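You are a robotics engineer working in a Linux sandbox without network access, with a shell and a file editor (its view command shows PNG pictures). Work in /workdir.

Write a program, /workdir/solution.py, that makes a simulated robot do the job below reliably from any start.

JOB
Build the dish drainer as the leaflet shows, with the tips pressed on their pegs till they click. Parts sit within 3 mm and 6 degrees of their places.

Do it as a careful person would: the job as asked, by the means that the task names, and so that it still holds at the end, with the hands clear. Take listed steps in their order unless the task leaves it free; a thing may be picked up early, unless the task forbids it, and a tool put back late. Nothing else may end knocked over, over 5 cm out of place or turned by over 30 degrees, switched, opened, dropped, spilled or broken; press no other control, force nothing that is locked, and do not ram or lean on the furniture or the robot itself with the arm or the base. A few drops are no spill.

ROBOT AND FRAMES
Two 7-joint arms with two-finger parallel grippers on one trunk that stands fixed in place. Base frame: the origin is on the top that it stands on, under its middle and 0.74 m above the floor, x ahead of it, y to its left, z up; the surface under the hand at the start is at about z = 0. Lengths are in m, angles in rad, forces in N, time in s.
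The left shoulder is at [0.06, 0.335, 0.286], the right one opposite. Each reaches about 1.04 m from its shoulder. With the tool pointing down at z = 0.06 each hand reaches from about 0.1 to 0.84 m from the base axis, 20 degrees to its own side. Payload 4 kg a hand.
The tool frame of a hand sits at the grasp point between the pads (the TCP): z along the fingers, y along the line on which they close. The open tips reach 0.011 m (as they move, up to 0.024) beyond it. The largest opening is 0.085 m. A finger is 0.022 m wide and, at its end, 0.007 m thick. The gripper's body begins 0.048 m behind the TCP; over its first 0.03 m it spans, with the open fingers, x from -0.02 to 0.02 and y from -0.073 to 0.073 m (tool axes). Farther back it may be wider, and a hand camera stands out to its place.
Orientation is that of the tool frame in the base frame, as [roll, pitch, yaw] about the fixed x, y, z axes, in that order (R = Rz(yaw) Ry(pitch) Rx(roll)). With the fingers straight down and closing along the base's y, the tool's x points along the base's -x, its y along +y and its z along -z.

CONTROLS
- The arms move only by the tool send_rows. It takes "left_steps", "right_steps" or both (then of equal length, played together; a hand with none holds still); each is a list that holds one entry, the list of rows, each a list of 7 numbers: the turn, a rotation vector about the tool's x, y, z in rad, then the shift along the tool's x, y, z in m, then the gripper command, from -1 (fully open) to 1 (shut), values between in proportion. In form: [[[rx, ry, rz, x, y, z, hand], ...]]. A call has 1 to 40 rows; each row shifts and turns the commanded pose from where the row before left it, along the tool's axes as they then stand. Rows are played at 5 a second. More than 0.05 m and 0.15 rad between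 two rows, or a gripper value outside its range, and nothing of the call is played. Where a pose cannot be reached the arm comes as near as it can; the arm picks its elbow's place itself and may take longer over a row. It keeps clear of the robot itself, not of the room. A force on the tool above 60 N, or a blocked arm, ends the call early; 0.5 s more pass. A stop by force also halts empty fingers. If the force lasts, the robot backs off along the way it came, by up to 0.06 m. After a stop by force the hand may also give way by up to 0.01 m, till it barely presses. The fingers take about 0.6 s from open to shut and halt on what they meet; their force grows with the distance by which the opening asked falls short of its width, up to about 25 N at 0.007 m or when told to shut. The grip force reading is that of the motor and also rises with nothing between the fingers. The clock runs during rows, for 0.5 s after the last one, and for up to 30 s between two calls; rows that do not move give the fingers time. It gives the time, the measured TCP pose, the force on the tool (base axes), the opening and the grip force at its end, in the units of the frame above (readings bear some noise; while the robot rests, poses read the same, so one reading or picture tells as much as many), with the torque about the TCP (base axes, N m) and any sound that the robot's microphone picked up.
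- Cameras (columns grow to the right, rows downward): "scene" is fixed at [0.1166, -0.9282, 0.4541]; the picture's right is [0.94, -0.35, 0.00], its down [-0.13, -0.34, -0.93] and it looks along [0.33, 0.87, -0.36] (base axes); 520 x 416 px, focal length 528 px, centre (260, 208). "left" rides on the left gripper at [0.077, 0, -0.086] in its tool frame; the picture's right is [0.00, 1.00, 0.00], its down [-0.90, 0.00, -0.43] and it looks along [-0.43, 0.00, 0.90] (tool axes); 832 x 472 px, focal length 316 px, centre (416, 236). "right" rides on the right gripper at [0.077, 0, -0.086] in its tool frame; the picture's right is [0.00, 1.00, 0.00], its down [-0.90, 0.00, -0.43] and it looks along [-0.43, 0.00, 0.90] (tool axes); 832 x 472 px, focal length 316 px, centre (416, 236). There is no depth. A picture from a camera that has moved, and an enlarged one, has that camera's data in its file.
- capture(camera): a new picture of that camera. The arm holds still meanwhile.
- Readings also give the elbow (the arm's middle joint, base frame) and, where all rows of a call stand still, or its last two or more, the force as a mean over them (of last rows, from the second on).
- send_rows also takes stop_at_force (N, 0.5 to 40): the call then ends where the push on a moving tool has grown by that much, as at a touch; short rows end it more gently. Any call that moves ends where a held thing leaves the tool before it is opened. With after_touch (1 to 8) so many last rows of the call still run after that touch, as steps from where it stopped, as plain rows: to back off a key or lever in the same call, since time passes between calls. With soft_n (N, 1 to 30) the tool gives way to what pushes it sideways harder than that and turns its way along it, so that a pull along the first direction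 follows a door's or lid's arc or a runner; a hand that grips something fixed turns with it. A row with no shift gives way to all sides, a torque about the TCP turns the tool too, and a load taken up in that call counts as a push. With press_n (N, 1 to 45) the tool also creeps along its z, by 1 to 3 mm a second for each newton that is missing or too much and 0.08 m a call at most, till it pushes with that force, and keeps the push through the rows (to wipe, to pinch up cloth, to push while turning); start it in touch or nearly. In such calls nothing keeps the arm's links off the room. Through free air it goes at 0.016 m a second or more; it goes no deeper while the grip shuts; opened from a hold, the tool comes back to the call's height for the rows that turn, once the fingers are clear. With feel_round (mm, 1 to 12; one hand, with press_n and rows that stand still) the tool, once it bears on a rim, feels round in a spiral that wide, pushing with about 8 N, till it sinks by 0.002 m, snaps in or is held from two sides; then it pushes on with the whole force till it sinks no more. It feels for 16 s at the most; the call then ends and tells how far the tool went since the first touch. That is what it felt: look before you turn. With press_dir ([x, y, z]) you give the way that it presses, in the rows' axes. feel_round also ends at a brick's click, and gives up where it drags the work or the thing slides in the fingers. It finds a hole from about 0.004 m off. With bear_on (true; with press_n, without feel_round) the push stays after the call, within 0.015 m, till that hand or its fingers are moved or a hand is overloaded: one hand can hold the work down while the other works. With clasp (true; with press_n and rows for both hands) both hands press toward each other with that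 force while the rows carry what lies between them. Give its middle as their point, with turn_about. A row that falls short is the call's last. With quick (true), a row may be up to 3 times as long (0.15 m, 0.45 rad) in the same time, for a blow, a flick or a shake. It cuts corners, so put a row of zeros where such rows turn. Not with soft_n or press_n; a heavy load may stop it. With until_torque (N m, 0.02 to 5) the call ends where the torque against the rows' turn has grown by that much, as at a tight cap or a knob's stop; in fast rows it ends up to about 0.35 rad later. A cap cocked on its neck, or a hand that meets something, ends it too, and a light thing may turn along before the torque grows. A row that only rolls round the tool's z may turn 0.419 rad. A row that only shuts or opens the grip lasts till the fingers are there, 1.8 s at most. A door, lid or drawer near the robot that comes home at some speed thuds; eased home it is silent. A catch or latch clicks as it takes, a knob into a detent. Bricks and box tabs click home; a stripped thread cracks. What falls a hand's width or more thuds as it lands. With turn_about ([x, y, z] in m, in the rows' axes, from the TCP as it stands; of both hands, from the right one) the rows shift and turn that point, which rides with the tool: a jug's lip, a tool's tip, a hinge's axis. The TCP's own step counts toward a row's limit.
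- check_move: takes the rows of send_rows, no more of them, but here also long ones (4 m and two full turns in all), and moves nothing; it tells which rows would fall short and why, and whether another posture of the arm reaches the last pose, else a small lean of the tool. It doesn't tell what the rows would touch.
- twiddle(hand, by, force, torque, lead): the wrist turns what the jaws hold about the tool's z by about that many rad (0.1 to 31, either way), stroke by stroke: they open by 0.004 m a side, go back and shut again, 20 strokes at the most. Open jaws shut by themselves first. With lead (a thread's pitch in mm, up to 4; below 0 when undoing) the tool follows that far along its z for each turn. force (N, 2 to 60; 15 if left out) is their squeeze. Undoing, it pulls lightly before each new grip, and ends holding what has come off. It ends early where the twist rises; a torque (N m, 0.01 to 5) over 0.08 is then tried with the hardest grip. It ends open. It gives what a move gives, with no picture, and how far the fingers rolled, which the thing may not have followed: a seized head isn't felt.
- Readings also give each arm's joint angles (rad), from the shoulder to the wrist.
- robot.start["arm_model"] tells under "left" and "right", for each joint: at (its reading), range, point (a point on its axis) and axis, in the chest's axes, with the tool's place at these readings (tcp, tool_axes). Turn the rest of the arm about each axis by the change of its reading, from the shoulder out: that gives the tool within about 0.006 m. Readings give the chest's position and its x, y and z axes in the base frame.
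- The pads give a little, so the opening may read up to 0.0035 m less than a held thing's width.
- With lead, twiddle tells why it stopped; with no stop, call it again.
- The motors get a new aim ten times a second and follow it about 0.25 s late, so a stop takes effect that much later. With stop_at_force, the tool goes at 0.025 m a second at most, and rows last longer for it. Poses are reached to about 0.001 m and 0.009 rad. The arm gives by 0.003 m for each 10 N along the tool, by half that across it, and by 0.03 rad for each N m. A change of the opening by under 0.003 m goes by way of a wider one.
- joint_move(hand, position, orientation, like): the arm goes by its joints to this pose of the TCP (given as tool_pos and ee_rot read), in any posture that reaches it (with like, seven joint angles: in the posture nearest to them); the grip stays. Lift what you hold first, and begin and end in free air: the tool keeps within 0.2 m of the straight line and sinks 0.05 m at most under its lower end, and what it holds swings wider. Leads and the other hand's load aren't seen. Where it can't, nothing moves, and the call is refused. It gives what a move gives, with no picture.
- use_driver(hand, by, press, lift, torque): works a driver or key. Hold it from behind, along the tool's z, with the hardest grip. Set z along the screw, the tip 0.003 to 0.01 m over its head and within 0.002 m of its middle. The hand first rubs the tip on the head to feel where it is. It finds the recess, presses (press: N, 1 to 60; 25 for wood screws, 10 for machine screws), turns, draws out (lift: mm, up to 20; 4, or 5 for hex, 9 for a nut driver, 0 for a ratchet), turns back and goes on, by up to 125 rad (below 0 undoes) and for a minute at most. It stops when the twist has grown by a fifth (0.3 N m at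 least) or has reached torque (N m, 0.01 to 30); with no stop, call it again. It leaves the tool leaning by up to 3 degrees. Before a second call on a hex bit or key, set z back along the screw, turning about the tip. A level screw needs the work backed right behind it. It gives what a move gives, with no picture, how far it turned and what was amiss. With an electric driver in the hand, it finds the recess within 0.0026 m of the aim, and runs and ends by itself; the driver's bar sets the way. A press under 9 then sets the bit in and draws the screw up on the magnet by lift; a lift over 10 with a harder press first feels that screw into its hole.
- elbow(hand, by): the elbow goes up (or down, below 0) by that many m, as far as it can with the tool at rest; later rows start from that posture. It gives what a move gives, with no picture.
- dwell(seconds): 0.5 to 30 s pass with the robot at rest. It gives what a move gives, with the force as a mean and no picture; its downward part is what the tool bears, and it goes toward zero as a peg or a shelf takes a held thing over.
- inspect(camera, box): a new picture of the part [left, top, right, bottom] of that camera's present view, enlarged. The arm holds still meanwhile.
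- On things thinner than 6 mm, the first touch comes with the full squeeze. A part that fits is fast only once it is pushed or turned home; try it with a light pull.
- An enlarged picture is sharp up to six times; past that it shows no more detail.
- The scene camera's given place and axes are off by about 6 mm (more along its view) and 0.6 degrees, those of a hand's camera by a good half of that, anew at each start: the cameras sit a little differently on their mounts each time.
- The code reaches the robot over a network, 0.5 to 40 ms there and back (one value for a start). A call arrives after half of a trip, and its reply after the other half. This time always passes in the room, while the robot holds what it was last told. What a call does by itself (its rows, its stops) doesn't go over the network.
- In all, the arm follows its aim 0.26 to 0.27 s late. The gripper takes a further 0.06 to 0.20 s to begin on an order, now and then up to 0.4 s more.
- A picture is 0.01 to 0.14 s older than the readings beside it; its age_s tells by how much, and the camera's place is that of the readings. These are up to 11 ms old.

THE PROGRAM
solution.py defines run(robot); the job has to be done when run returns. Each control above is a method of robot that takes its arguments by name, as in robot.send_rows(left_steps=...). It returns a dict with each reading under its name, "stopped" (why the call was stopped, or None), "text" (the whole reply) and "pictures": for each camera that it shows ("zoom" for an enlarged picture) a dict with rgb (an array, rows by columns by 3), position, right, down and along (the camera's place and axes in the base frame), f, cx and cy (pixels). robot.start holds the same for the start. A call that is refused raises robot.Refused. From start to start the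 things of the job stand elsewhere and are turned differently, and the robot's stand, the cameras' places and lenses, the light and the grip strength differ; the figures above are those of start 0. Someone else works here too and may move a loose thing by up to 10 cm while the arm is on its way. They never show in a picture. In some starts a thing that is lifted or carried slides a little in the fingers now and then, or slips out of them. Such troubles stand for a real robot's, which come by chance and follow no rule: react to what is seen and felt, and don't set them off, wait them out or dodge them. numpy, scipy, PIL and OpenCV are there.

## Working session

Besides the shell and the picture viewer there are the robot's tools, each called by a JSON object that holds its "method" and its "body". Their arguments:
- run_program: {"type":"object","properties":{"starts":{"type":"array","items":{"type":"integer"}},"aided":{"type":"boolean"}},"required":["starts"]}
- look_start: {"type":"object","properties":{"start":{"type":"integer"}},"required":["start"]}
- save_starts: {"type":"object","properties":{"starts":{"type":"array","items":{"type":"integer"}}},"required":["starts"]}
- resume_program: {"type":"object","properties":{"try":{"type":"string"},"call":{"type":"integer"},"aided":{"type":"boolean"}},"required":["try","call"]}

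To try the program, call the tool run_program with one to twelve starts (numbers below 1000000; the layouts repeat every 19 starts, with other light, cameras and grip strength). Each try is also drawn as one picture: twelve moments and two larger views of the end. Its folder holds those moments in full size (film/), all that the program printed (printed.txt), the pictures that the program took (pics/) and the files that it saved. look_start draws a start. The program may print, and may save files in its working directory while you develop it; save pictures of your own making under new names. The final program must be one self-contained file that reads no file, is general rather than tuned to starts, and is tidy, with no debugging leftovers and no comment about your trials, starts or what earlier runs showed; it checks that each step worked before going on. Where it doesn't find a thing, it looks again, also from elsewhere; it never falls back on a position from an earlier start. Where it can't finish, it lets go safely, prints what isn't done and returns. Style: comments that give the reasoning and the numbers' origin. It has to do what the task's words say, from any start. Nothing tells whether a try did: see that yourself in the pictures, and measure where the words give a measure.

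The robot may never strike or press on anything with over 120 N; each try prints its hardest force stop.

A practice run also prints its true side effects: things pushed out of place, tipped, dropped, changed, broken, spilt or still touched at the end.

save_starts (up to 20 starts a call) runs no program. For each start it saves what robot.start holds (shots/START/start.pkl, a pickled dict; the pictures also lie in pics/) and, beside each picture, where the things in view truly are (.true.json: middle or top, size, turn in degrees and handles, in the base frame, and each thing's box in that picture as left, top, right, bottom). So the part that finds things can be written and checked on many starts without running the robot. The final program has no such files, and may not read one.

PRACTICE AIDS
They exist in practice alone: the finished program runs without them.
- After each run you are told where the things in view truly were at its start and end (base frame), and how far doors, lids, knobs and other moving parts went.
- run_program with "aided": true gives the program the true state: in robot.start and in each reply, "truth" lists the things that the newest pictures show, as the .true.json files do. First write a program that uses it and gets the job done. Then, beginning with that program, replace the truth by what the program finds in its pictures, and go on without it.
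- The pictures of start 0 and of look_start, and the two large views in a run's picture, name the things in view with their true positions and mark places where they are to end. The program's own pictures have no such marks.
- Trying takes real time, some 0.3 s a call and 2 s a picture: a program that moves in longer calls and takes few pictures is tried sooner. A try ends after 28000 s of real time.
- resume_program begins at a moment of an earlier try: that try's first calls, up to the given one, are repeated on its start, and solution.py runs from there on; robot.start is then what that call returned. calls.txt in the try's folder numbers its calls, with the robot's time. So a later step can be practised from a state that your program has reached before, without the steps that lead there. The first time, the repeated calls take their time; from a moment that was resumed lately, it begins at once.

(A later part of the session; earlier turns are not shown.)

```bash
cd /workdir; cat dev/src/g_job.py
```

```text
# ---------------------------------------------------------------------------------------------
# The job
# ---------------------------------------------------------------------------------------------

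ATTEMPTS = 10
WELL_PLACED, TOLERANCE = 2.3 * MM, 3 * MM  # a part that is further off than the first is set right
# The aim is good to about a millimetre. If it misses twice, it is shifted by this much (mm).
NUDGES = [(0, 0), (0, 0), (0, 1), (0, -1), (1, 0), (-1, 0)]


class Job(Bench):
    # Taking a part and letting it go

    def reach_in(self, grip, goal):
        """Brings the open fingers round a part, by feel for the last 32 mm."""
        arm = grip.arm
        self.move(arm, straight(arm.pose, backed(goal, 0.032), 0.02))
        arm.settle(backed(goal, 0.032), within=0.8 * MM)
        arm.feel(goal[:3, 3] - arm.pose[:3, 3], 6)
        if distance(arm.pose, goal) > 4 * MM:
            note('  blocked !!', (arm.pose - goal)[:3, 3] * 1000)  # LOG
            arm.failed.append(goal)
            raise self.lose(grip.thing, "the fingers met something on their way to it")

    def shut(self, grip, goal):
        arm = grip.arm
        if grip.site.flat:
            arm.feel([0, 0, -3 * MM], 2, MM)
        arm.set_opening(0)
        note('  closed', arm.opening * 1000, arm.read('grip_force'), arm.read('force'), (arm.pose - goal)[:3, 3] * 1000)  # LOG
        if arm.opening < EMPTY or abs(arm.opening - grip.site.width) > 3.5 * MM:
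            arm.set_opening(grip.opening)
            raise self.lose(grip.thing, "the fingers did not shut on it")
        # The pads square the part up and centre it; along them it stays where it was.
        grip.held = shift(*(inverse(arm.pose) @ goal)[:3, 3] * [1, 0, 1]) @ grip.held
        self.grip = grip

    def take(self, grip):
        """Grips a part and lifts it. Someone may move it meanwhile, so it is looked at from close
        by and once more between the fingers."""
        arm, thing = grip.arm, grip.thing
        note('  grip', arm.side, 'cost', grip.cost, 'site', grip.site.frame[:3, 3] * 1000, grip.opening * 1000, grip.short * 1000, pp(grip.tool_for(grip.start)), pp(grip.tool_for(grip.goal)), self.state['clock'])  # LOG
        thing.pose = grip.start
        self.take_over(arm)
        arm.set_opening(grip.opening)
        self.go(arm, backed(grip.tool_for(thing.pose), 0.07))
        view = arm.look(thing.corners())
        refit(thing, [view], self.things(), 6)
        note('  pre-pick', pp(inverse(grip.start) @ thing.pose))  # LOG
        if is_gone(thing, [view], self.things()):
            raise self.lose(thing, "it is not where it was")
        grip.start, goal = thing.pose, grip.tool_for(thing.pose)
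        if hand_clearance(goal, grip.opening, cloud_of(self.things(thing))) < -MM:
            raise Trouble("the hand has no room there")
        self.reach_in(grip, goal)
        if is_gone(thing, [arm.look(thing.corners())], self.things()):
            raise self.lose(thing, "it is not between the fingers")
        self.shut(grip, goal)
        stuck = arm.feel([0, 0, 0.035], 20, 5 * MM)
        self.move(arm, [])
        if stuck:
            arm.failed.append(goal)
            self.let_go()
            raise self.lose(thing, "it is caught on something")

    def let_go(self):
        grip, self.grip = self.grip, None
        arm = grip.arm
        grip.thing.pose = arm.pose @ grip.held
        arm.set_opening(grip.site.width + EXIT_ROOM)
        self.move(arm, straight(arm.pose, backed(arm.pose, 0.07), 0.015))

    def measure_held(self, view, search):
        """Finds the part in the fingers. Between flat pads it can slide and pitch; it can also
        roll on a hoop's round sleeve or in a small pinch. `search` is for when it may have done
        so. Gives the share of its outline that lies on edges."""
        grip = self.grip
        thing, pads = grip.thing, grip.site.frame
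        believed = view.tool @ grip.held
        loose = thing.kind.endswith("hoop") or grip.site.flat
        rolls = (0, -4, 4, -8, 8, -13, 13) if loose and thing.kind != "peg" else (0,)
        starts = [believed] + [believed @ shift(z=-3 * MM) @ about(pads, turn(roll * DEG, pitch * DEG))
                               for roll in rolls for pitch in (0, -8, 8) if search]
        spread = spread_of(2, 0.7, 2, 3 if loose else 0.7, 3.5, 1.5 if grip.site.flat else 0.7)
        thing.pose, share, length = best_fit(thing.kind, starts, [view], self.things(thing),
                                             spread * (1 if search else 0.6), pads)
        change = step_of(inverse(believed @ pads) @ thing.pose @ pads)  # LOG
        note('  held', change * [1e3, 1e3, 1e3, 57.3, 57.3, 57.3], share, length, view.number, '!!' if np.abs(change / spread_of(2, 2, 2, 2.5, 2.5, 2.5)).max() > 1 else '')  # LOG
        grip.held = inverse(view.tool) @ thing.pose
        return share

    def sink(self, goal, height, force, stride):
        """Lowers the part to `height` over where the tool's pose `goal` has it, or till it meets
        something. Gives how far over that place it then is."""
        grip = self.grip
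        foot = grip.held[:3, 3]

        def gap():
            return apply(grip.arm.pose, foot)[2] - apply(goal, foot)[2]

        if gap() > height:
            grip.arm.feel([0, 0, height - gap()], force, stride)
            self.check_hold()
        note('  sink', round(height * 1000), force, '->', (apply(grip.arm.pose, foot) - apply(goal, foot)) * 1000, grip.arm.read('force'))  # LOG
        return gap()

    def set_down(self, pose, short=0.0):
        """Puts the held part down at a pose outside the drainer. It may tip or roll there, so it
        has to be looked for afterwards."""
        grip = self.grip
        self.go(grip.arm, raised(grip.tool_for(pose), 0.04))
        self.measure_held(grip.arm.look(), True)
        goal = grip.tool_for(pose)
        grip.arm.settle(raised(goal, 0.03), grip.held[:3, 3])
        self.sink(goal, short or -2 * MM, 3, 2 * MM)
        self.lose(grip.thing, "")
        self.let_go()

    # Putting it in

    def home_for(self, seat, thing):
        return nearest_like(seat.kind, seat.pose(self.tray), thing.pose)

    def aim(self, seat, nudge):
        """Measures the part in the fingers and its seat in one enlarged picture, so that the
        errors of arm and camera cancel, and puts the part 4 mm over the seat's mouth. Gives the
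        tool's pose with the part at home."""
        grip = self.grip
        arm, thing = grip.arm, grip.thing
        for _ in range(3):
            home = self.home_for(seat, thing)
            before = grip.tool_for(home)
            view = arm.look(np.vstack([thing.corners(), Thing(thing.kind, home).corners(),
                                       box_round(home, 45, 45, (20,))]))
            if self.measure_held(view, False) < 0.7:
                self.measure_held(view, True)
            for base in seat.bases(self.tray):
                pose, share, length = fit(base, [view], self.things(), spread_of(1.5, 1.5, yaw=0.4),
                                          2.5 * MM, shift(*home[:3, 3]))
                note('  base', base.kind, (pp(pose) - pp(base.pose))[[0, 1, 5]], share, length)  # LOG
                if share > 0.6:
                    base.pose = pose
            goal = grip.tool_for(self.home_for(seat, thing))
            aside = shift(*home[:3, :2] @ nudge * MM)
            arm.settle(aside @ raised(goal, seat.depth + 0.004), grip.held[:3, 3])
            self.check_hold()
            if distance(goal, before) < 2 * MM:
                break
        return goal

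    def enter(self, seat, goal):
        """Tells whether the part went 5 mm into its seat."""
        inside = seat.depth - 5 * MM
        if self.sink(goal, inside, 3, 1.2 * MM) < inside + 1.5 * MM:
            return True
        note('  on the rim !!')  # LOG
        if seat.kind.endswith("hoop") or self.grip.site.flat:
            # Feeling round would turn it in the fingers; a little more push may slide it in.
            return self.sink(goal, inside, 6, 1.2 * MM) < inside + 1.5 * MM
        self.grip.arm.press(3, 2, feel_round=3)
        return self.sink(goal, inside, 3, 1.2 * MM) < inside + 2.5 * MM

    def push_home(self, seat, goal):
        """Brings a part that has entered its seat down. Tells whether it may be let go."""
        grip = self.grip
        arm = grip.arm
        if seat.kind == "tip":
            # Lifting a tip that is on would draw the peg out, so it is let go in any case.
            arm.heard = ""
            for force in (4, 10, 14, 18, 24):
                if "snap" not in arm.heard:
                    self.sink(goal, -8 * MM if force > 4 else 0, force, 2 * MM)
            seat.clicked = "snap" in arm.heard
            return True
        if grip.short:
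            return self.sink(goal, grip.short, 4, 1.5 * MM) < seat.depth - 6 * MM
        # The arm drifts sideways under load, so the last bit is taken slowly and lightly.
        for _ in range(3):
            if self.sink(goal, 3 * MM, 5, 2.5 * MM) < 4.5 * MM \
                    and self.sink(goal, -2 * MM, 2.5, 1 * MM) < 2.5 * MM:
                break
            note('  stuck !!')  # LOG
            arm.press(4, 6, soft_n=1.5)
        else:
            return False
        if seat.kind.endswith("hoop") and not grip.site.flat:
            # The holes' play lets a hoop lean by 4 degrees. A slight twist lays its legs along
            # the holes' walls, and it then stays upright.
            arm.twist(0.12)
        return True

    def place(self, seat):
        grip = self.grip
        arm = grip.arm
        for attempt, nudge in enumerate(NUDGES):
            over = raised(grip.tool_for(nearest_like(seat.kind, seat.pose(self.tray), grip.goal)),
                          seat.depth + 0.04)
            if attempt == 0 or distance(arm.pose, over) > 0.03:
                self.go(arm, over)
            view = arm.look()
            self.measure_held(view, True)
            if not self.follow_drainer(view) and attempt % 2 == 0:
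                self.find_drainer_again()
                continue
            over = raised(grip.tool_for(self.home_for(seat, grip.thing)), seat.depth + 0.008)
            self.move(arm, straight(arm.pose, over, 0.012, 0.05))
            goal = self.aim(seat, nudge)
            if self.enter(seat, goal) and self.push_home(seat, goal):
                return
            note('  again !!')  # LOG
            height = goal[2, 3] + seat.depth + 0.03 - arm.pose[2, 3]
            self.move(arm, straight(arm.pose, raised(arm.pose, height), 0.005))
        arm.failed.append(over)
        raise Trouble("it does not go in")

    # Checking it

    def misfit(self, seat, thing, views):
        """Finds a part in its seat and gives how far its middle is from its place, or None if the
        views show that it isn't there."""
        home = self.home_for(seat, thing)
        pivot = shift(z=seat.depth / 2)
        hoop = thing.kind.endswith("hoop")
        starts = [home @ about(pivot, turn(x=roll * DEG)) for roll in ((0, -3, 3) if hoop else (0,))]
        spread = spread_of(1, 1, 0.7, 2, 1, 0 if thing.kind in ROUND_KINDS else 2)
        pose, share, length = best_fit(thing.kind, starts + [thing.pose], views, self.things(thing),
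                                       spread, pivot)
        seen = Thing(thing.kind, pose)
        miss = np.linalg.norm(seen.middle() - Thing(thing.kind, home).middle())
        note('  placed', seat.name, pp(inverse(home) @ pose), 'miss', miss * 1000, share, length, '!!' if miss > WELL_PLACED else '')  # LOG
        if is_gone(seen, views, self.things(thing)):
            return None
        # A part that sits well stands level, whatever tilt the fit has left.
        thing.pose = pose if hoop or miss > WELL_PLACED else shift(*(pose - home)[:2, 3]) @ home
        return miss

    def correct(self, seat, thing):
        """Takes hold of a part that stands badly in its seat and pushes it home again. The fingers
        come upright, halfway between where it is and where it belongs."""
        home = self.home_for(seat, thing)
        upright = Thing(thing.kind, raised(home, max(thing.pose[2, 3] - home[2, 3], 0)))
        grip = choose_grip(self.arms, upright, [home], cloud_of(self.things(thing)), 8)
        if grip is None:
            note('  no grip to correct !!')  # LOG
            return False
        arm, grip.thing = grip.arm, thing
        note('  correcting', arm.side, grip.cost, grip.opening)  # LOG
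        pinch = apply(grip.start, grip.site.frame[:3, 3])
        aside = (apply(thing.pose @ inverse(upright.pose), pinch) - pinch) * [0.5, 0.5, 1]
        pick = shift(*aside) @ grip.tool_for(grip.start)
        self.take_over(arm)
        arm.set_opening(grip.opening)
        self.go(arm, backed(pick, 0.05))
        self.reach_in(grip, pick)
        self.shut(grip, pick)
        self.check_hold()
        goal = grip.tool_for(self.home_for(seat, thing))
        arm.settle(raised(goal, max(arm.pose[2, 3] - goal[2, 3], 2 * MM)))
        self.push_home(seat, goal)
        self.let_go()
        return True

    def finish(self, seat, thing, views, felt_home):
        """Checks a part that is in its seat and sets it right. One view hardly tells a part's
        height, so that has to have been felt."""
        miss = 0.0
        for attempt in range(4):
            if seat.clicked:
                thing.pose, miss = seat.pose(self.tray), 0.0
                break
            miss = self.misfit(seat, thing, views or [self.working.look(thing.corners())])
            if miss is None:
                raise self.lose(thing, "it is not in its seat")
            good = miss < WELL_PLACED and felt_home and seat.kind != "tip"
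            if good or attempt == 3 or not self.correct(seat, thing):
                break
            views, felt_home = None, True
        self.loose.remove(thing)
        seat.part = thing
        seat.done = miss < TOLERANCE and (seat.clicked or seat.kind != "tip")

    # Choosing what to do next

    def is_in(self, seat, thing):
        x, y, z = (thing.pose - seat.pose(self.tray))[:3, 3]
        return lean(thing.pose) < 12 * DEG and np.hypot(x, y) < 6 * MM and z < seat.depth - 4 * MM

    def seat_grip(self, seat, thing, cloud, limit=SEAT_LIMIT):
        homes = likenesses(seat.kind, seat.pose(self.tray))
        return choose_grip(self.arms, thing, homes, cloud, limit, may_fall=seat.depth > 0.02)

    def stopover_grip(self, seat, thing):
        """A grip that sets a part down on a free spot, from where it can be taken further."""
        cloud = cloud_of(self.things(thing))
        for turned in stopover_turns(thing.kind):
            goals = free_poses(thing.kind, turned, self.area, cloud)
            halfway = thing.kind in ON_THE_TABLE and lean(turned) > 0.1
            for _ in range(8):
                grip = choose_grip(self.arms, thing, goals, cloud, STOPOVER_LIMIT, may_fall=True)
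                if grip is None:
                    break
                if halfway or self.seat_grip(seat, Thing(thing.kind, grip.goal), cloud):
                    return grip
                goals = [goal for goal in goals if goal is not grip.goal]
        return None

    def next_grip(self, seat, parts):
        """The best grip on one of the parts, and whether it leads straight to the seat. A part
        that has fallen over or onto the tray comes first, since it may be in the way."""
        fallen = [thing for thing in parts if lean(thing.pose) > 15 * DEG or (
            np.abs(apply(inverse(self.tray.pose), thing.middle())[:2]) < (0.18, 0.105)).all()]
        for group in (fallen, [thing for thing in parts if thing not in fallen]):
            best = None
            for thing in group:
                best = self.seat_grip(seat, thing, cloud_of(self.things(thing)),
                                      best.cost if best else SEAT_LIMIT) or best
            if best:
                return best, True
            for thing in group:
                best = self.stopover_grip(seat, thing)
                if best:
                    return best, False
        raise Trouble("there is none that a hand can get at")

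    def advance(self, seat):
        """Does the next thing that brings a part nearer to the seat."""
        if self.grip:
            self.set_down(self.grip.start)
        if self.astray:
            self.search(self.astray.kind, self.astray.middle())
        if not any(thing.kind == seat.kind for thing in self.loose):
            self.search(seat.kind, self.tray.middle())
        parts = [thing for thing in self.loose if thing.kind == seat.kind]
        for thing in parts:
            if self.is_in(seat, thing):
                views = self.look_round(thing.middle(), 0.14, thing.corners())
                return self.finish(seat, thing, views, True)
        grip, direct = self.next_grip(seat, parts)
        self.take(grip)
        if not direct:
            return self.set_down(grip.goal, grip.short)
        self.place(seat)
        self.let_go()
        return self.finish(seat, grip.thing, None, not grip.short)

    def fill(self, seat):
        for _ in range(ATTEMPTS):
            try:
                if not seat.part:
                    self.advance(seat)
            except Trouble as trouble:
                print(f"{seat.name}: {trouble}")
                arm = self.working
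                if not self.grip and arm.pose[2, 3] < 0.15:
                    arm.follow(straight(arm.pose, backed(arm.pose, 0.05), 0.015))
                checkpoint(self.working.robot, self, 'trouble')  # LOG

    def inspect(self):
        """Later work may have shifted a part, so all are looked at again at the end. The tips are
        known to be on by their clicks."""
        views = self.look_round(self.tray.middle(), 0.24, box_round(self.tray.pose, 175, 100, (0, 115)))
        for view in views:
            self.follow_drainer(view)
        for seat in self.seats:
            if seat.part and not seat.clicked:
                miss = self.misfit(seat, seat.part, views)
                if miss is None or miss > TOLERANCE:
                    self.loose.append(seat.part)
                    seat.part, seat.done = None, False
                    self.fill(seat)

    def stand_clear(self):
        """Lets go of what may still be held, once it bears on something, and parks the hand."""
        if self.grip:
            self.grip.arm.feel([0, 0, -self.grip.arm.pose[2, 3]], 3)
            self.let_go()
        if self.working:
            self.go(self.working, self.rest_pose(self.working))

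    def build(self):
        self.get_bearings()
        for seat in self.seats:
            checkpoint(self.working.robot, self, seat.name)  # LOG
            note(seat.name)  # LOG
            if all(base.part for base in seat.on):
                self.fill(seat)
        if self.grip:
            self.set_down(self.grip.start)
        checkpoint(self.working.robot, self, 'inspect')  # LOG
        self.inspect()


def run(robot):
    robot = Counting(robot)  # LOG
    job = Job(robot)
    for step in (job.build, job.stand_clear):
        try:
            step()
        except Trouble as trouble:
            print(trouble)
    undone = [seat.name for seat in job.seats if not seat.done]
    print(f"Not done: {', '.join(undone)}." if undone else "The drainer is built.")
```

```bash
cd /workdir; cat dev/src/a_shapes.py; cat dev/hooks.py; cat dev/pl.sh dev/ck.sh
```

```text
"""Builds the dish drainer in the order of its leaflet: rails, hoops, pegs, tips, cup, dividers.

Every thing has a model made of convex solids. Its pose is found by laying the model's outline
on the edges in the hand cameras' pictures. The fits leave under 1 mm of play while a camera sits
some millimetres off its stated place, so each camera is first calibrated on the tray. Each part
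is then looked at before it is gripped, measured in the fingers just above its seat, lowered with
a force stop, and looked at again once it is let go.
"""
import functools
import itertools

import cv2
import numpy as np
from scipy.ndimage import gaussian_filter1d, label, maximum_filter
from scipy.spatial import ConvexHull, KDTree
from scipy.spatial.transform import Rotation

MM = 0.001
DEG = np.pi / 180
UP = np.array([0.0, 0.0, 1.0])


class Trouble(Exception):
    """A step did not work; the text says what was seen or felt."""


# ---------------------------------------------------------------------------------------------
# Poses: 4 x 4 matrices, in metres
# ---------------------------------------------------------------------------------------------

def shift(x=0.0, y=0.0, z=0.0):
    pose = np.eye(4)
    pose[:3, 3] = x, y, z
    return pose


def turn(x=0.0, y=0.0, z=0.0):
    """The pose that turns by this rotation vector."""
    pose = np.eye(4)
    pose[:3, :3] = Rotation.from_rotvec([x, y, z]).as_matrix()
    return pose


def inverse(pose):
    result = np.eye(4)
    result[:3, :3] = pose[:3, :3].T
    result[:3, 3] = -pose[:3, :3].T @ pose[:3, 3]
    return result


def apply(pose, points):
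    return np.asarray(points) @ pose[:3, :3].T + pose[:3, 3]


def step_of(pose):
    """Shift and rotation vector of a pose, as six numbers."""
    return np.r_[pose[:3, 3], Rotation.from_matrix(pose[:3, :3]).as_rotvec()]


def pose_of(step):
    return shift(*step[:3]) @ turn(*step[3:6])


def heading(pose):
    return np.arctan2(pose[1, 0], pose[0, 0])


def lean(pose):
    """Angle between the pose's z and the vertical."""
    return np.arccos(np.clip(pose[2, 2], -1, 1))


def distance(a, b):
    return np.linalg.norm(a[:3, 3] - b[:3, 3])


def angle_between(a, b):
    return np.arccos(np.clip(((a[:3, :3] * b[:3, :3]).sum() - 1) / 2, -1, 1))


def about(frame, change):
    """A change that is given in the axes of `frame`."""
    return frame @ change @ inverse(frame)


def wrap(angle):
    return (angle + np.pi) % (2 * np.pi) - np.pi


HAND_DOWN = turn(y=np.pi)


# ---------------------------------------------------------------------------------------------
# Shapes. All sizes are in mm, measured in enlarged pictures from calibrated hand cameras.
# ---------------------------------------------------------------------------------------------

class Solid:
    """A convex piece of a thing. `look` names its colour; None is for a piece that is only in
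    the way. A "hole" is a flat dark spot that faces along the thing's z, or down if at z = 0."""

    def __init__(self, points_mm, look=None):
        self.points = np.asarray(points_mm, float) * MM
        self.look = look
        self.stuff = look and look.split()[0]
        self.centre = (self.points.min(0) + self.points.max(0)) / 2
        self.radius = np.linalg.norm(self.points - self.centre, axis=1).max()

    def planes(self):
        return np.unique(ConvexHull(self.points).equations.round(7), axis=0)

    def surface(self):
        """Points all over the faces: 3 mm apart, and further on large pieces."""
        spacing = max(3 * MM, self.radius / 30)
        points = []
        for a, b, c in self.points[ConvexHull(self.points).simplices]:
            count = int(max(np.linalg.norm(side) for side in (b - a, c - a, c - b)) / spacing) + 1
            u, v = np.mgrid[:count + 1, :count + 1].reshape(2, -1, 1) / count
            points.append((a + u * (b - a) + v * (c - a))[(u + v).ravel() <= 1])
        points = np.vstack(points)
        return points[np.unique((points / spacing).round(), axis=0, return_index=True)[1]]


def moved(shape, pose):
    return [Solid(apply(pose, solid.points) / MM, solid.look) for solid in shape]


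def lathe(profile, x=0.0, y=0.0, sides=32):
    """Corners of a round piece; `profile` lists (radius, z)."""
    angles = np.arange(sides) * 2 * np.pi / sides
    return np.array([[x + r * np.cos(a), y + r * np.sin(a), z] for r, z in profile for a in angles])


def block(half_x, half_y, heights, x=0.0, y=0.0, rounding=0.0):
    """Corners of a box whose upright edges may be rounded."""
    rim = []
    for quarter, (sx, sy) in enumerate([(1, 1), (-1, 1), (-1, -1), (1, -1)]):
        for a in np.linspace(0, np.pi / 2, 5 if rounding else 1) + quarter * np.pi / 2:
            rim.append([x + sx * (half_x - rounding) + rounding * np.cos(a),
                        y + sy * (half_y - rounding) + rounding * np.sin(a)])
    return np.array([[px, py, z] for z in heights for px, py in rim])


def rod(start, end, radius, sides=16):
    """Corners of a cylinder between two points (x, z) of the plane y = 0."""
    (x0, z0), (x1, z1) = start, end
    across = np.array([z0 - z1, 0, x1 - x0]) / np.hypot(x1 - x0, z1 - z0)
    angles = np.arange(sides) * 2 * np.pi / sides
    ring = radius * (np.outer(np.cos(angles), [0, 1, 0]) + np.outer(np.sin(angles), across))
    return np.vstack([ring + [x0, 0, z0], ring + [x1, 0, z1]])


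# The tray's x runs from its hoop end to its cup end, as in the leaflet's view from above.
FLOOR = 8.5
RAIL_X, RAIL_Y, PIN_SPAN = -58, 50, 95
HOOP_PITCH = 36
HOOP_HEIGHT = {"low hoop": 70, "tall hoop": 105}
SOCKET_X, SOCKET_Y = 76, 62
CUP_X = 135
SLOT_Y = 21.3


def tray_shape():
    solids = [Solid(block(175, 100, (FLOOR - 0.5, FLOOR), rounding=14))]
    for s, t in itertools.product((-1, 1), repeat=2):
        pin = lathe([(4, FLOOR), (4, 26), (2, 29)], RAIL_X + s * PIN_SPAN, t * RAIL_Y, 20)
        solids.append(Solid(pin, "white"))
        solids.append(Solid(block(1.45, 11.9, (FLOOR, 20), CUP_X + s * 27.5, t * 40), "white"))
    for s in (-1, 1):
        solids.append(Solid(block(11.9, 1.45, (FLOOR, 20), CUP_X, s * 67.5), "white"))
        solids.append(Solid(block(161, 1.5, (0, 15.2), y=s * 98.4)))
        solids.append(Solid(block(1.5, 86, (0, 15.2), x=s * 173.4)))
    for s in (-1, 0, 1):
        solids.append(Solid(lathe([(13.1, FLOOR), (13.1, 29.7)], SOCKET_X, s * SOCKET_Y), "white"))
    return solids


def rail_shape():
    holes = [(3.85, k * HOOP_PITCH) for k in range(-2, 3)] + [(4.65, s * PIN_SPAN) for s in (-1, 1)]
    return ([Solid(block(107, 10.9, (0, 22)), "wood")]
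            + [Solid(lathe([(r, 22)], x, sides=24), "hole") for r, x in holes])


def hoop_shape(height, look):
    """6 mm wire with round-ended legs 100 mm apart, bends of 14 mm radius and a sleeve on top."""
    solids = [Solid(rod((-33, height), (33, height), 6.1, 24), look)]
    for s in (-1, 1):
        bend = [(s * (36 + 14 * np.cos(a)), height - 14 + 14 * np.sin(a))
                for a in np.linspace(0, np.pi / 2, 4)]
        solids.append(Solid(lathe([(1.2, 0.2), (2.4, 1.2), (3, 3), (3, 40)], s * 50, sides=16),
                            "steel end"))
        line = [(s * 50, 39)] + bend[:-1] + [(s * 32, height)]
        solids += [Solid(rod(a, b, 3), "steel") for a, b in zip(line, line[1:])]
    return solids


def cup_shape():
    """A floor and four walls, 3 mm thick."""
    corners = np.vstack([block(65, 25, (0, 79.5), rounding=6), block(62, 22, (0, 79.5))])
    walls = [corners[s * corners[:, axis] >= inner] for axis, inner in enumerate((62, 22))
             for s in (-1, 1)]
    return ([Solid(wall, "cup") for wall in walls + [block(65, 25, (0, 3), rounding=6)]]
            + [Solid(block(62, 22, (79.5,), rounding=3), "hole")])


def leaflet_shape():
    """The card leans back along x and makes a wedge with its prop. Its white edge can be faint,
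    so the dark picture of the drainer from above helps to know it."""
    slope = np.array([185, 0, 263]) / np.hypot(185, 263)
    card = [[x, y, z] for x, z in ((0, 2), (185, 265), (188, 263), (3, 0)) for y in (-212, 212)]
    picture = [up * slope + [0, y, 2] for up in (11, 75) for y in (-42, -162)]
    return [Solid(card, "cup"), Solid(picture, "hole"), Solid(card + [[193, -212, 0], [193, 212, 0]])]


SHAPES = {
    "tray": tray_shape(),
    # The rounded rim is no help in measuring the tray, but it is in finding it.
    "tray and rim": tray_shape() + [Solid(block(175, 100, (0, FLOOR), rounding=14), "dark")],
    "rail": rail_shape(),
    "low hoop": hoop_shape(HOOP_HEIGHT["low hoop"], "sleeve"),
    "tall hoop": hoop_shape(HOOP_HEIGHT["tall hoop"], "teal"),
    "peg": [Solid(lathe([(8, 0), (8, 36), (6, 40)]), "wood"),
            Solid(lathe([(6, 30), (6, 97), (4.2, 100)]), "wood")],
    "tip": [Solid(lathe([(10.45, 0), (10.45, 15.3), (8, 20)], sides=40), "teal"),
            Solid(lathe([(6.5, 0)]), "hole")],
    "cup": cup_shape(),
    "divider": [Solid(block(21, 46, (-1.8, 1.8), y=46, rounding=4)[:, [0, 2, 1]], "teal")],
    "hoop holder": [Solid(block(68, 105, (0, 8)), "brown"), Solid(block(60, 92, (8, 30)))],
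    "peg holder": [Solid(block(28, 110, (0, 8)), "brown"), Solid(block(14, 102, (8, 30)))],
    "leaflet": leaflet_shape(),
    # Left of the hoop holder stand someone else's bottles and a tap, up to 0.2 m high.
    "neighbour": [Solid(block(300, 120, (0, 220), y=640))],
}
ROUND_KINDS = ("peg", "tip")
# What each holder brings, on its floor of 8 mm. It is much easier to know with its parts in it.
SLOTS = {holder: [(kind, shift(0, (k - 2) * pitch * MM, 8 * MM)) for k, kind in enumerate(kinds)]
         for holder, pitch, kinds in (("hoop holder", 42, ["low hoop"] * 2 + ["tall hoop"] * 3),
                                      ("peg holder", 45, ["peg"] * 3 + ["divider"] * 2))}
SHAPES.update({"full " + holder: sum((moved(SHAPES[kind], pose) for kind, pose in slots),
                                     SHAPES[holder]) for holder, slots in SLOTS.items()})


def finger_reach(opening):
    """How far the fingertips stand out past the TCP: they swing on links of 57 mm."""
    return (np.sqrt(57 ** 2 - (opening / MM / 2 - 5) ** 2) - 35.3) * MM


@functools.lru_cache(maxsize=None)
def finger_shape(opening_mm):
    """The two fingers with their links, and the palm, in the tool frame."""
    inner, end = opening_mm / 2, finger_reach(opening_mm * MM) / MM
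    elbow = -66 - 0.28 * opening_mm
    outlines = [(11, [(inner, end), (inner + 7, end), (inner + 13, end - 7),
                      (inner + 13, end - 38), (inner, end - 38)]),
                (19.5, [(inner, end - 40), (inner + 13, end - 38), (20, -82), (6, -82)]),
                (14, [(inner + 10, end - 40), (inner + 30, end - 44), (68, elbow + 4),
                      (60, elbow - 6), (inner + 10, end - 54)])]
    solids = [Solid([[x, s * y, z] for x in (-half, half) for y, z in outline])
              for half, outline in outlines for s in (-1, 1)]
    palm = [[x, s * y, z] for s in (-1, 1) for w, y, z in ((16, 22, -50), (20, 42, -85))
            for x in (-w, w)]
    return solids + [Solid(palm)]


# The rest of the hand: its body, the camera, the box opposite, the wrist's housing and the wrist.
HAND_SHAPE = [Solid(lathe([(40, -85), (40, -150)], sides=12)),
              Solid(block(22, 17, (-84, -118), x=78)),
              Solid(block(13, 17, (-82, -120), x=-43)),
              Solid(block(25, 46, (-142, -167), x=56)),
              Solid(lathe([(42, -150), (48, -340)], sides=12))]

# The feet of the two arms and the camera post between them, in the base frame.
ROBOT_SHAPE = [Solid(lathe([(50, 0), (50, 340)], x, y, 12))
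               for x, y in ((60, 335), (0, 0), (60, -335))]


class Thing:
    """Something on the table, with its pose as last seen."""

    def __init__(self, kind, pose, shape=None):
        self.kind = kind
        self.pose = pose
        self.shape = shape or SHAPES[kind]

    def corners(self):
        return apply(self.pose, np.vstack([solid.points for solid in self.shape]))

    def surface(self):
        return apply(self.pose, np.vstack([solid.surface for solid in self.shape
                                           if solid.look != "hole"]))

    def middle(self):
        corners = self.corners()
        return (corners.min(0) + corners.max(0)) / 2




# ---- practice only ----
import pickle, time
_t0 = time.time()
_look = Arm.look
_count = [0]
_tag = ['']
def _saving_look(self, points=None):
    v = _look(self, points)
    _count[0] += 1
    v.number = _count[0]
    pickle.dump(dict(side=self.side, jpg=cv2.imencode('.jpg', v.rgb.astype(np.uint8), [cv2.IMWRITE_JPEG_QUALITY, 98, cv2.IMWRITE_JPEG_SAMPLING_FACTOR, cv2.IMWRITE_JPEG_SAMPLING_FACTOR_444])[1], stated=v.stated, f=v.stated_focal, centre=v.centre, tool=v.tool, opening=self.opening, offset=self.lens.offset, scale=self.lens.scale, tag=_tag[0]), open(f'v{_count[0]:03d}.pkl', 'wb'))
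    return v
Arm.look = _saving_look
np.set_printoptions(suppress=True, precision=4, linewidth=200)
_print = print
def note(*a):
    with open('log.txt','a') as f: _print(*[np.round(x,2) if isinstance(x,(np.ndarray,float,np.floating)) else x for x in a], file=f)
def print(*a):
    note('PRINT', *a); _print(*[str(x)[:90] for x in a])
def pp(pose):
    return np.r_[pose[:3,3]*1000, Rotation.from_matrix(pose[:3,:3]).as_euler('xyz')/DEG]
def from_truth(truth):
    names={'drainer rail':'rail','tall plate hoop':'tall hoop','low plate hoop':'low hoop','glass peg':'peg','peg tip':'tip','cutlery cup':'cup','cup divider':'divider'}
    out=[]
    for t in truth:
        k=names.get(t['name'])
        if k: out.append(Thing(k,shift(t['centre'][0],t['centre'][1],t['foot_top_z'][0])@turn(z=(t['yaw']+(90 if k=='cup' else 0))*DEG)))
    return out

_fit = fit
_fits = []
def fit(thing, views, others, spread, reach=4 * MM, frame=None):
    r = _fit(thing, views, others, spread, reach, frame)
    with open('fits.pkl', 'ab') as f:
        pickle.dump(dict(kind=thing.kind, start=thing.pose, views=[v.number for v in views], others=[(o.kind, o.pose) for o in others if o is not thing], spread=spread, reach=reach, frame=frame, result=r), f)
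    return r

import base64, zlib, io
class Counting:
    def __init__(self, robot, n=0): self._r = robot; self.calls = n; self.start = robot.start; self.Refused = robot.Refused
    def __getattr__(self, name):
        f = getattr(self._r, name)
        def g(*a, **k):
            self.calls += 1
            return f(*a, **k)
        return g
class _P(pickle.Pickler):
    def persistent_id(self, o):
        if isinstance(o, Counting): return ('robot',)
        if isinstance(o, list):
            for k, v in SHAPES.items():
                if o is v: return ('shape', k)
        if isinstance(o, type) and globals().get(o.__name__) is o and o.__name__ in ('Job','Arm','Lens','Thing','Seat','Solid','Grip','View','Site'): return ('class', o.__name__)
        if isinstance(o, np.ndarray) and o.ndim == 3 and o.size > 100000: return ('image', o.shape)
def checkpoint(robot, obj, name=''):
    b = io.BytesIO(); _P(b).dump(obj)
    open(f'ck{robot.calls:04d}.bin', 'wb').write(zlib.compress(b.getvalue()))
    note('CHECKPOINT', robot.calls, name, 'real', int(time.time() - _t0))
def restore(robot, text):
    class U(pickle.Unpickler):
        def persistent_load(self, p):
            return robot if p[0] == 'robot' else SHAPES[p[1]] if p[0] == 'shape' else globals()[p[1]] if p[0] == 'class' else np.zeros(p[1], np.uint8)
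    return U(io.BytesIO(zlib.decompress(base64.b64decode(text)))).load()
#!/bin/bash
cat /workdir/runs/$1*/log.txt | tr -s ' ' | cut -c1-${2:-200}
#!/bin/bash
# ck.sh RUN CALL : appends the checkpoint to solution.py
f=$(ls /workdir/runs/$1*/ck$(printf %04d $2).bin)
echo "CK_CALL=$2" >> /workdir/solution.py
echo "CK='$(base64 -w0 $f)'" >> /workdir/solution.py
```

```bash
cd /workdir; cat dev/src/b_vision.py
```

```text
# ---------------------------------------------------------------------------------------------
# Seeing
# ---------------------------------------------------------------------------------------------

# For each look, the mixes of red, green and blue that drop where one leaves such a thing. A drop
# in such a mix keeps its place under any colour cast. Between the fingers teal goes nearly black.
# Steel mirrors what is round it, so either way counts; a leg's end is only clear over its hole.
BRIGHT, DARK, WARM = np.array([(0.5, 0.4, 0.1), (-0.5, -0.5, 0.0), (1.0, 0.2, -0.8)])
EDGE_MIXES = {"white": [BRIGHT], "hole": [DARK], "dark": [DARK], "wood": [(0.8, 0.2, -1.0)],
              "teal": [(-1.0, 0.7, 0.3), 0.3 * DARK], "cup": [WARM, 0.4 * BRIGHT],
              "brown": [(0.3, -0.4, -0.6)], "sleeve": [BRIGHT, (1.5, 0, -1.5)],
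              "steel": [BRIGHT, DARK], "steel end": [BRIGHT]}
WEAK_EDGE = 3.0  # grey levels a pixel; the cameras' grain stays below this after smoothing


class Lens:
    """How a hand camera differs from its stated place and focal length."""

    def __init__(self):
        self.offset = np.eye(4)
        self.scale = 1.0


class View:
    """A picture from a hand camera, with the pose that the hand had."""

    def __init__(self, picture, lens, tool, opening):
        self.rgb = picture["rgb"].astype(np.float32)
        self.size = np.array(self.rgb.shape[1::-1])
        self.stated = stated_camera(picture)
        self.stated_focal = picture["f"]
        self.centre = np.array([picture["cx"], picture["cy"]]) - 0.5
        self.lens = lens
        self.tool = tool
        self.fingers = Thing("fingers", tool, finger_shape(round(opening / MM)))

    @property
    def camera(self):
        return self.stated @ self.lens.offset

    @property
    def focal(self):
        return self.stated_focal * self.lens.scale

    def project(self, points):
        """Pixels of points in the base frame. What is behind the camera lands far outside."""
        local = apply(inverse(self.camera), points)
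        return local[..., :2] / np.maximum(local[..., 2:], 5 * MM) * self.focal + self.centre

    def shows(self, pixels, border=3):
        return ((pixels >= border) & (pixels <= self.size - 1 - border)).all(-1)

    def pixel_size(self, point):
        """The width in m that one pixel covers at this point."""
        return max(apply(inverse(self.camera), point)[2], 0.03) / self.focal

    def colours(self, pixels):
        pixels = pixels.astype(np.float32)
        return cv2.remap(self.rgb, pixels[..., 0], pixels[..., 1], cv2.INTER_LINEAR,
                         borderMode=cv2.BORDER_REPLICATE)


def stated_camera(picture):
    left, _, right = np.linalg.svd(np.array([picture[k] for k in ("right", "down", "along")]).T)
    pose = shift(*picture["position"])
    pose[:3, :3] = left @ right
    return pose


class Shadow:
    """The convex patch that one solid covers in a view."""

    def __init__(self, view, solid, pose):
        self.solid, self.pose = solid, pose
        points = apply(pose, solid.points)
        pixels = view.project(points)
        order = cv2.convexHull(pixels.astype(np.float32), returnPoints=False).ravel()
        self.points, self.pixels = points[order], pixels[order]
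        sides = np.roll(self.pixels, -1, 0) - self.pixels
        self.lengths = np.maximum(np.hypot(*sides.T), 1e-6)
        self.normals = np.c_[sides[:, 1], -sides[:, 0]] / self.lengths[:, None]
        self.low, self.high = self.pixels.min(0), self.pixels.max(0)

    def rim(self, spacing):
        """Points round the patch's rim, `spacing` pixels apart, and their outward normals."""
        ends = np.r_[0, np.cumsum(self.lengths)]
        along = np.arange(spacing / 2, ends[-1], spacing)
        side = np.searchsorted(ends, along, "right") - 1
        part = ((along - ends[side]) / self.lengths[side])[:, None]
        points = self.points[side] * (1 - part) + np.roll(self.points, -1, 0)[side] * part
        return points, self.normals[side]

    def covers(self, pixels, margin):
        offsets = (self.pixels * self.normals).sum(1)
        return (pixels @ self.normals.T - offsets).max(1) < margin

    def in_front_of(self, eye, points):
        """Whether the rays from the eye enter this solid before they reach their points."""
        to_solid = inverse(self.pose)
        eye, points = apply(to_solid, eye), apply(to_solid, points)
        planes = self.solid.planes
        height = planes[:, :3] @ eye + planes[:, 3]
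        facing = height > 0
        lengths = np.linalg.norm(points - eye, axis=1)
        rays = (points - eye) / lengths[:, None]
        entry = (height[facing] / np.maximum(-rays @ planes[facing, :3].T, 1e-9)).max(1, initial=0)
        # A ray that only grazes the solid passes it at its far end at the latest.
        return np.minimum(entry, (rays @ (self.solid.points - eye).T).max(1)) < lengths - 0.7 * MM


def shadows(view, things):
    return [Shadow(view, solid, thing.pose) for thing in things for solid in thing.shape]


def cover_of(view, thing, others):
    """The shadows of the fingers and of other things that come near this thing in a view."""
    pixels = view.project(thing.corners())
    margin = 0.015 / view.pixel_size(thing.middle())
    low, high = pixels.min(0) - margin, pixels.max(0) + margin
    near = []
    for other in others + [view.fingers]:
        pixels = view.project(other.corners())
        if other is not thing and (pixels.max(0) > low).all() and (pixels.min(0) < high).all():
            near += [s for s in shadows(view, [other]) if (s.high > low).all() and (s.low < high).all()]
    return near


def outline(view, thing, cover, spacing):
    """The edges of a thing that should show in a view, by look: {look: (points, normals)}.
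    `cover` holds the shadows of what else is there."""
    eye = view.camera[:3, 3]
    own = shadows(view, [thing])
    blockers = [s for s in own + cover if s.solid.look != "hole"]
    found = {}
    for shadow in own:
        look = shadow.solid.look
        if look is None or (shadow.high < 0).any() or (shadow.low > view.size).any():
            continue
        facing = thing.pose[:3, 2] * (1 if shadow.solid.centre[2] else -1)
        if look == "hole" and (eye - shadow.points[0]) @ facing < 0.02:
            continue
        points, normals = shadow.rim(spacing)
        pixels = view.project(points)
        seen = view.shows(pixels)
        for other in blockers:
            if other is shadow or (other.low > shadow.high + 3).any() \
                    or (other.high < shadow.low - 3).any():
                continue
            if other.solid.stuff == shadow.solid.stuff:  # no edge shows within one colour
                seen &= ~other.covers(pixels + 1.5 * normals, 0.5)
            elif not (look == "hole" and other in own):
                near = seen & other.covers(pixels, 2.5)
                if near.any():
                    seen[near] = ~other.in_front_of(eye, points[near])
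        if seen.any():
            found.setdefault(look, []).append((points[seen], normals[seen]))
    return {look: tuple(np.vstack(part) for part in zip(*pieces)) for look, pieces in found.items()}


def find_edges(view, look, pixels, normals, reach):
    """Offset along each normal of the best edge within `reach` pixels, and its strength."""
    steps = np.arange(-reach - 2, reach + 2.01, 0.5)
    lines = pixels[:, None] + normals[:, None] * steps[:, None]
    sideways = normals[:, None, ::-1] * [-1, 1]
    profile = sum(view.colours(lines + k * sideways) for k in (-1, 0, 1)) / 3
    slope = 2 * gaussian_filter1d(profile, 1.4, axis=1, order=1)
    slope = (-slope @ np.transpose(EDGE_MIXES[look])).max(2)
    peaks = np.zeros_like(slope)
    inner = slope[:, 1:-1]
    peaks[:, 1:-1] = np.where((inner >= slope[:, :-2]) & (inner > slope[:, 2:]), inner, 0)
    # The root keeps a strong edge further off from outvoting a fair one close by.
    best = (np.sqrt(np.maximum(peaks, 0)) * np.exp(-0.5 * (steps / reach) ** 2)).argmax(1)
    best, rows = best.clip(1, len(steps) - 2), np.arange(len(pixels))
    before, at, after = slope[rows, best - 1], slope[rows, best], slope[rows, best + 1]
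    between = ((before - after) / np.minimum(before - 2 * at + after, -1e-6)).clip(-1, 1)
    return steps[best] + 0.25 * between, peaks[rows, best]


def measure(view, thing, cover, reach):
    """Compares a thing's outline with the picture. Gives the outline's points; for each, how far
    (m, across the view) it should move, and along which direction in space; and whether an edge
    was found there at all."""
    size = view.pixel_size(thing.middle())
    camera = view.camera
    parts = [(np.zeros((0, 3)), np.zeros(0), np.zeros((0, 3)), np.zeros(0, bool))]
    spacing = np.clip(1.2 * MM / size, 2, 6)
    for look, (points, normals) in outline(view, thing, cover, spacing).items():
        pixels = view.project(points)
        offset, strength = find_edges(view, look, pixels, normals, max(2.0, reach / size))
        depth = apply(inverse(camera), points)[:, 2]
        slant = ((pixels - view.centre) * normals).sum(1) / view.focal
        parts.append((points, offset * depth / view.focal,
                      np.c_[normals, -slant] @ camera[:3, :3].T, strength > WEAK_EDGE))
    return [np.concatenate(column) for column in zip(*parts)]


def robust_step(slopes, wanted, noise, reach, drift, spread):
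    """Least squares in which edges count little that stray by a good part of `reach`. `drift` is
    how far the unknowns are from what was believed before, `spread` how far they may well be."""
    step = np.zeros(len(spread))
    for _ in range(8):
        misfit = wanted - slopes @ step
        scale = np.maximum(noise, 1.5 * np.median(np.abs(misfit)))
        tolerance = np.maximum(scale, 0.4 * reach)
        # Neighbouring edge points share their errors; some eight of them count as one.
        weight = 1 / (1 + (misfit / tolerance) ** 2) ** 2 / scale ** 2 / 8
        normal = slopes.T @ (slopes * weight[:, None]) + np.diag(spread ** -2.0)
        step = np.linalg.solve(normal, slopes.T @ (weight * wanted) - drift / spread ** 2)
    return step


def motion_slopes(frame, points, directions):
    """How a small shift and turn in `frame` moves the points along their directions."""
    local, along = apply(inverse(frame), points), directions @ frame[:3, :3]
    return np.c_[along, np.cross(local, along)]


def spread_of(x=0.0, y=0.0, z=0.0, roll=0.0, pitch=0.0, yaw=0.0):
    """Expected doubt about a pose, given in mm and degrees; what is left out is taken as known."""
    return np.maximum(np.r_[np.array([x, y, z]) * MM, np.array([roll, pitch, yaw]) * DEG], 1e-7)


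def fit(thing, views, others, spread, reach=4 * MM, frame=None):
    """Moves a copy of the thing till its outline lies on the edges in the views. `spread` is in
    the axes of `frame` (the thing's own if left out). Gives the pose, the share of the outline
    that has an edge on it, and the outline's visible length in m."""
    frame = thing.pose if frame is None else frame
    in_frame = inverse(frame) @ thing.pose
    trial = Thing(thing.kind, thing.pose, thing.shape)
    covers = [cover_of(view, thing, others) for view in views]
    sizes = [view.pixel_size(thing.middle()) for view in views]
    moved = np.eye(4)
    for share in (1, 1, 0.6, 0.35, 0.2, 0.1, 0.1):
        results = [measure(view, trial, cover, reach * share) for view, cover in zip(views, covers)]
        pixel = np.concatenate([np.full(len(r[0]), size) for r, size in zip(results, sizes)])
        points, wanted, directions, found = [np.concatenate(c) for c in zip(*results)]
        length = np.clip(1.2 * MM, 2 * pixel, 6 * pixel)
        if found.sum() < 8:
            return thing.pose, 0.0, length.sum()
        slopes = motion_slopes(frame @ moved, points, directions)
        noise = np.maximum(0.6 * pixel[found], 0.12 * MM)
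        step = robust_step(slopes[found], wanted[found], noise, reach * share, step_of(moved),
                           spread)
        moved = moved @ pose_of(step)
        trial.pose = frame @ moved @ in_frame
    on_edge = found & (np.abs(wanted - slopes @ step) < np.maximum(pixel, 0.4 * MM))
    return trial.pose, (on_edge @ length) / length.sum(), length.sum()


def best_fit(kind, poses, views, others, spread, pivot):
    """Fits from several poses and keeps the fit with the most outline on edges. The first pose is
    the likeliest, so another must be clearly better. `spread` is in the axes of `pivot`, which
    rides on the thing."""
    results = [fit(Thing(kind, pose), views, others, spread, frame=pose @ pivot) for pose in poses]
    worth = np.array([(share - 0.4) * length for _, share, length in results])
    worth[0] += 0.04 * results[0][2]
    return results[worth.argmax()]


def calibrate(lens, tray, views, others):
    """Finds the camera's true mount and focal length, and the tray's pose, as those with which
    the tray fits all views at once. Gives the share of the outline that then lies on edges."""
    # The mount is off by about 4 mm (more along the view) and 0.4 degrees, the lens by 0.5 %.
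    spread = np.r_[spread_of(20, 20, 0.5, yaw=5), spread_of(5, 5, 8, 0.6, 0.6, 0.6), 0.008]
    first = tray.pose
    for reach in np.array([8, 8, 5, 3, 2, 1, 0.7, 0.7]) * MM:
        rows = []
        for view in views:
            cover = cover_of(view, tray, others)
            points, wanted, directions, found = measure(view, tray, cover, reach)
            camera = view.camera
            across = (apply(inverse(camera), points) * (directions @ camera[:3, :3]))[:, :2].sum(1)
            slopes = np.c_[motion_slopes(tray.pose, points, directions),
                           -motion_slopes(camera, points, directions), across]
            rows.append((slopes, wanted, found, np.full(len(found), view.pixel_size(tray.middle()))))
        slopes, wanted, found, pixel = [np.concatenate(column) for column in zip(*rows)]
        if found.sum() < 100:
            return 0.0
        drift = np.r_[step_of(inverse(first) @ tray.pose), step_of(lens.offset), lens.scale - 1]
        step = robust_step(slopes[found], wanted[found], 0.5 * pixel[found], reach, drift, spread)
        tray.pose = tray.pose @ pose_of(step[:6])
        lens.offset = lens.offset @ pose_of(step[6:12])
        lens.scale *= 1 + step[12]
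    return np.mean(found & (np.abs(wanted - slopes @ step) < np.maximum(pixel, 0.4 * MM)))
```

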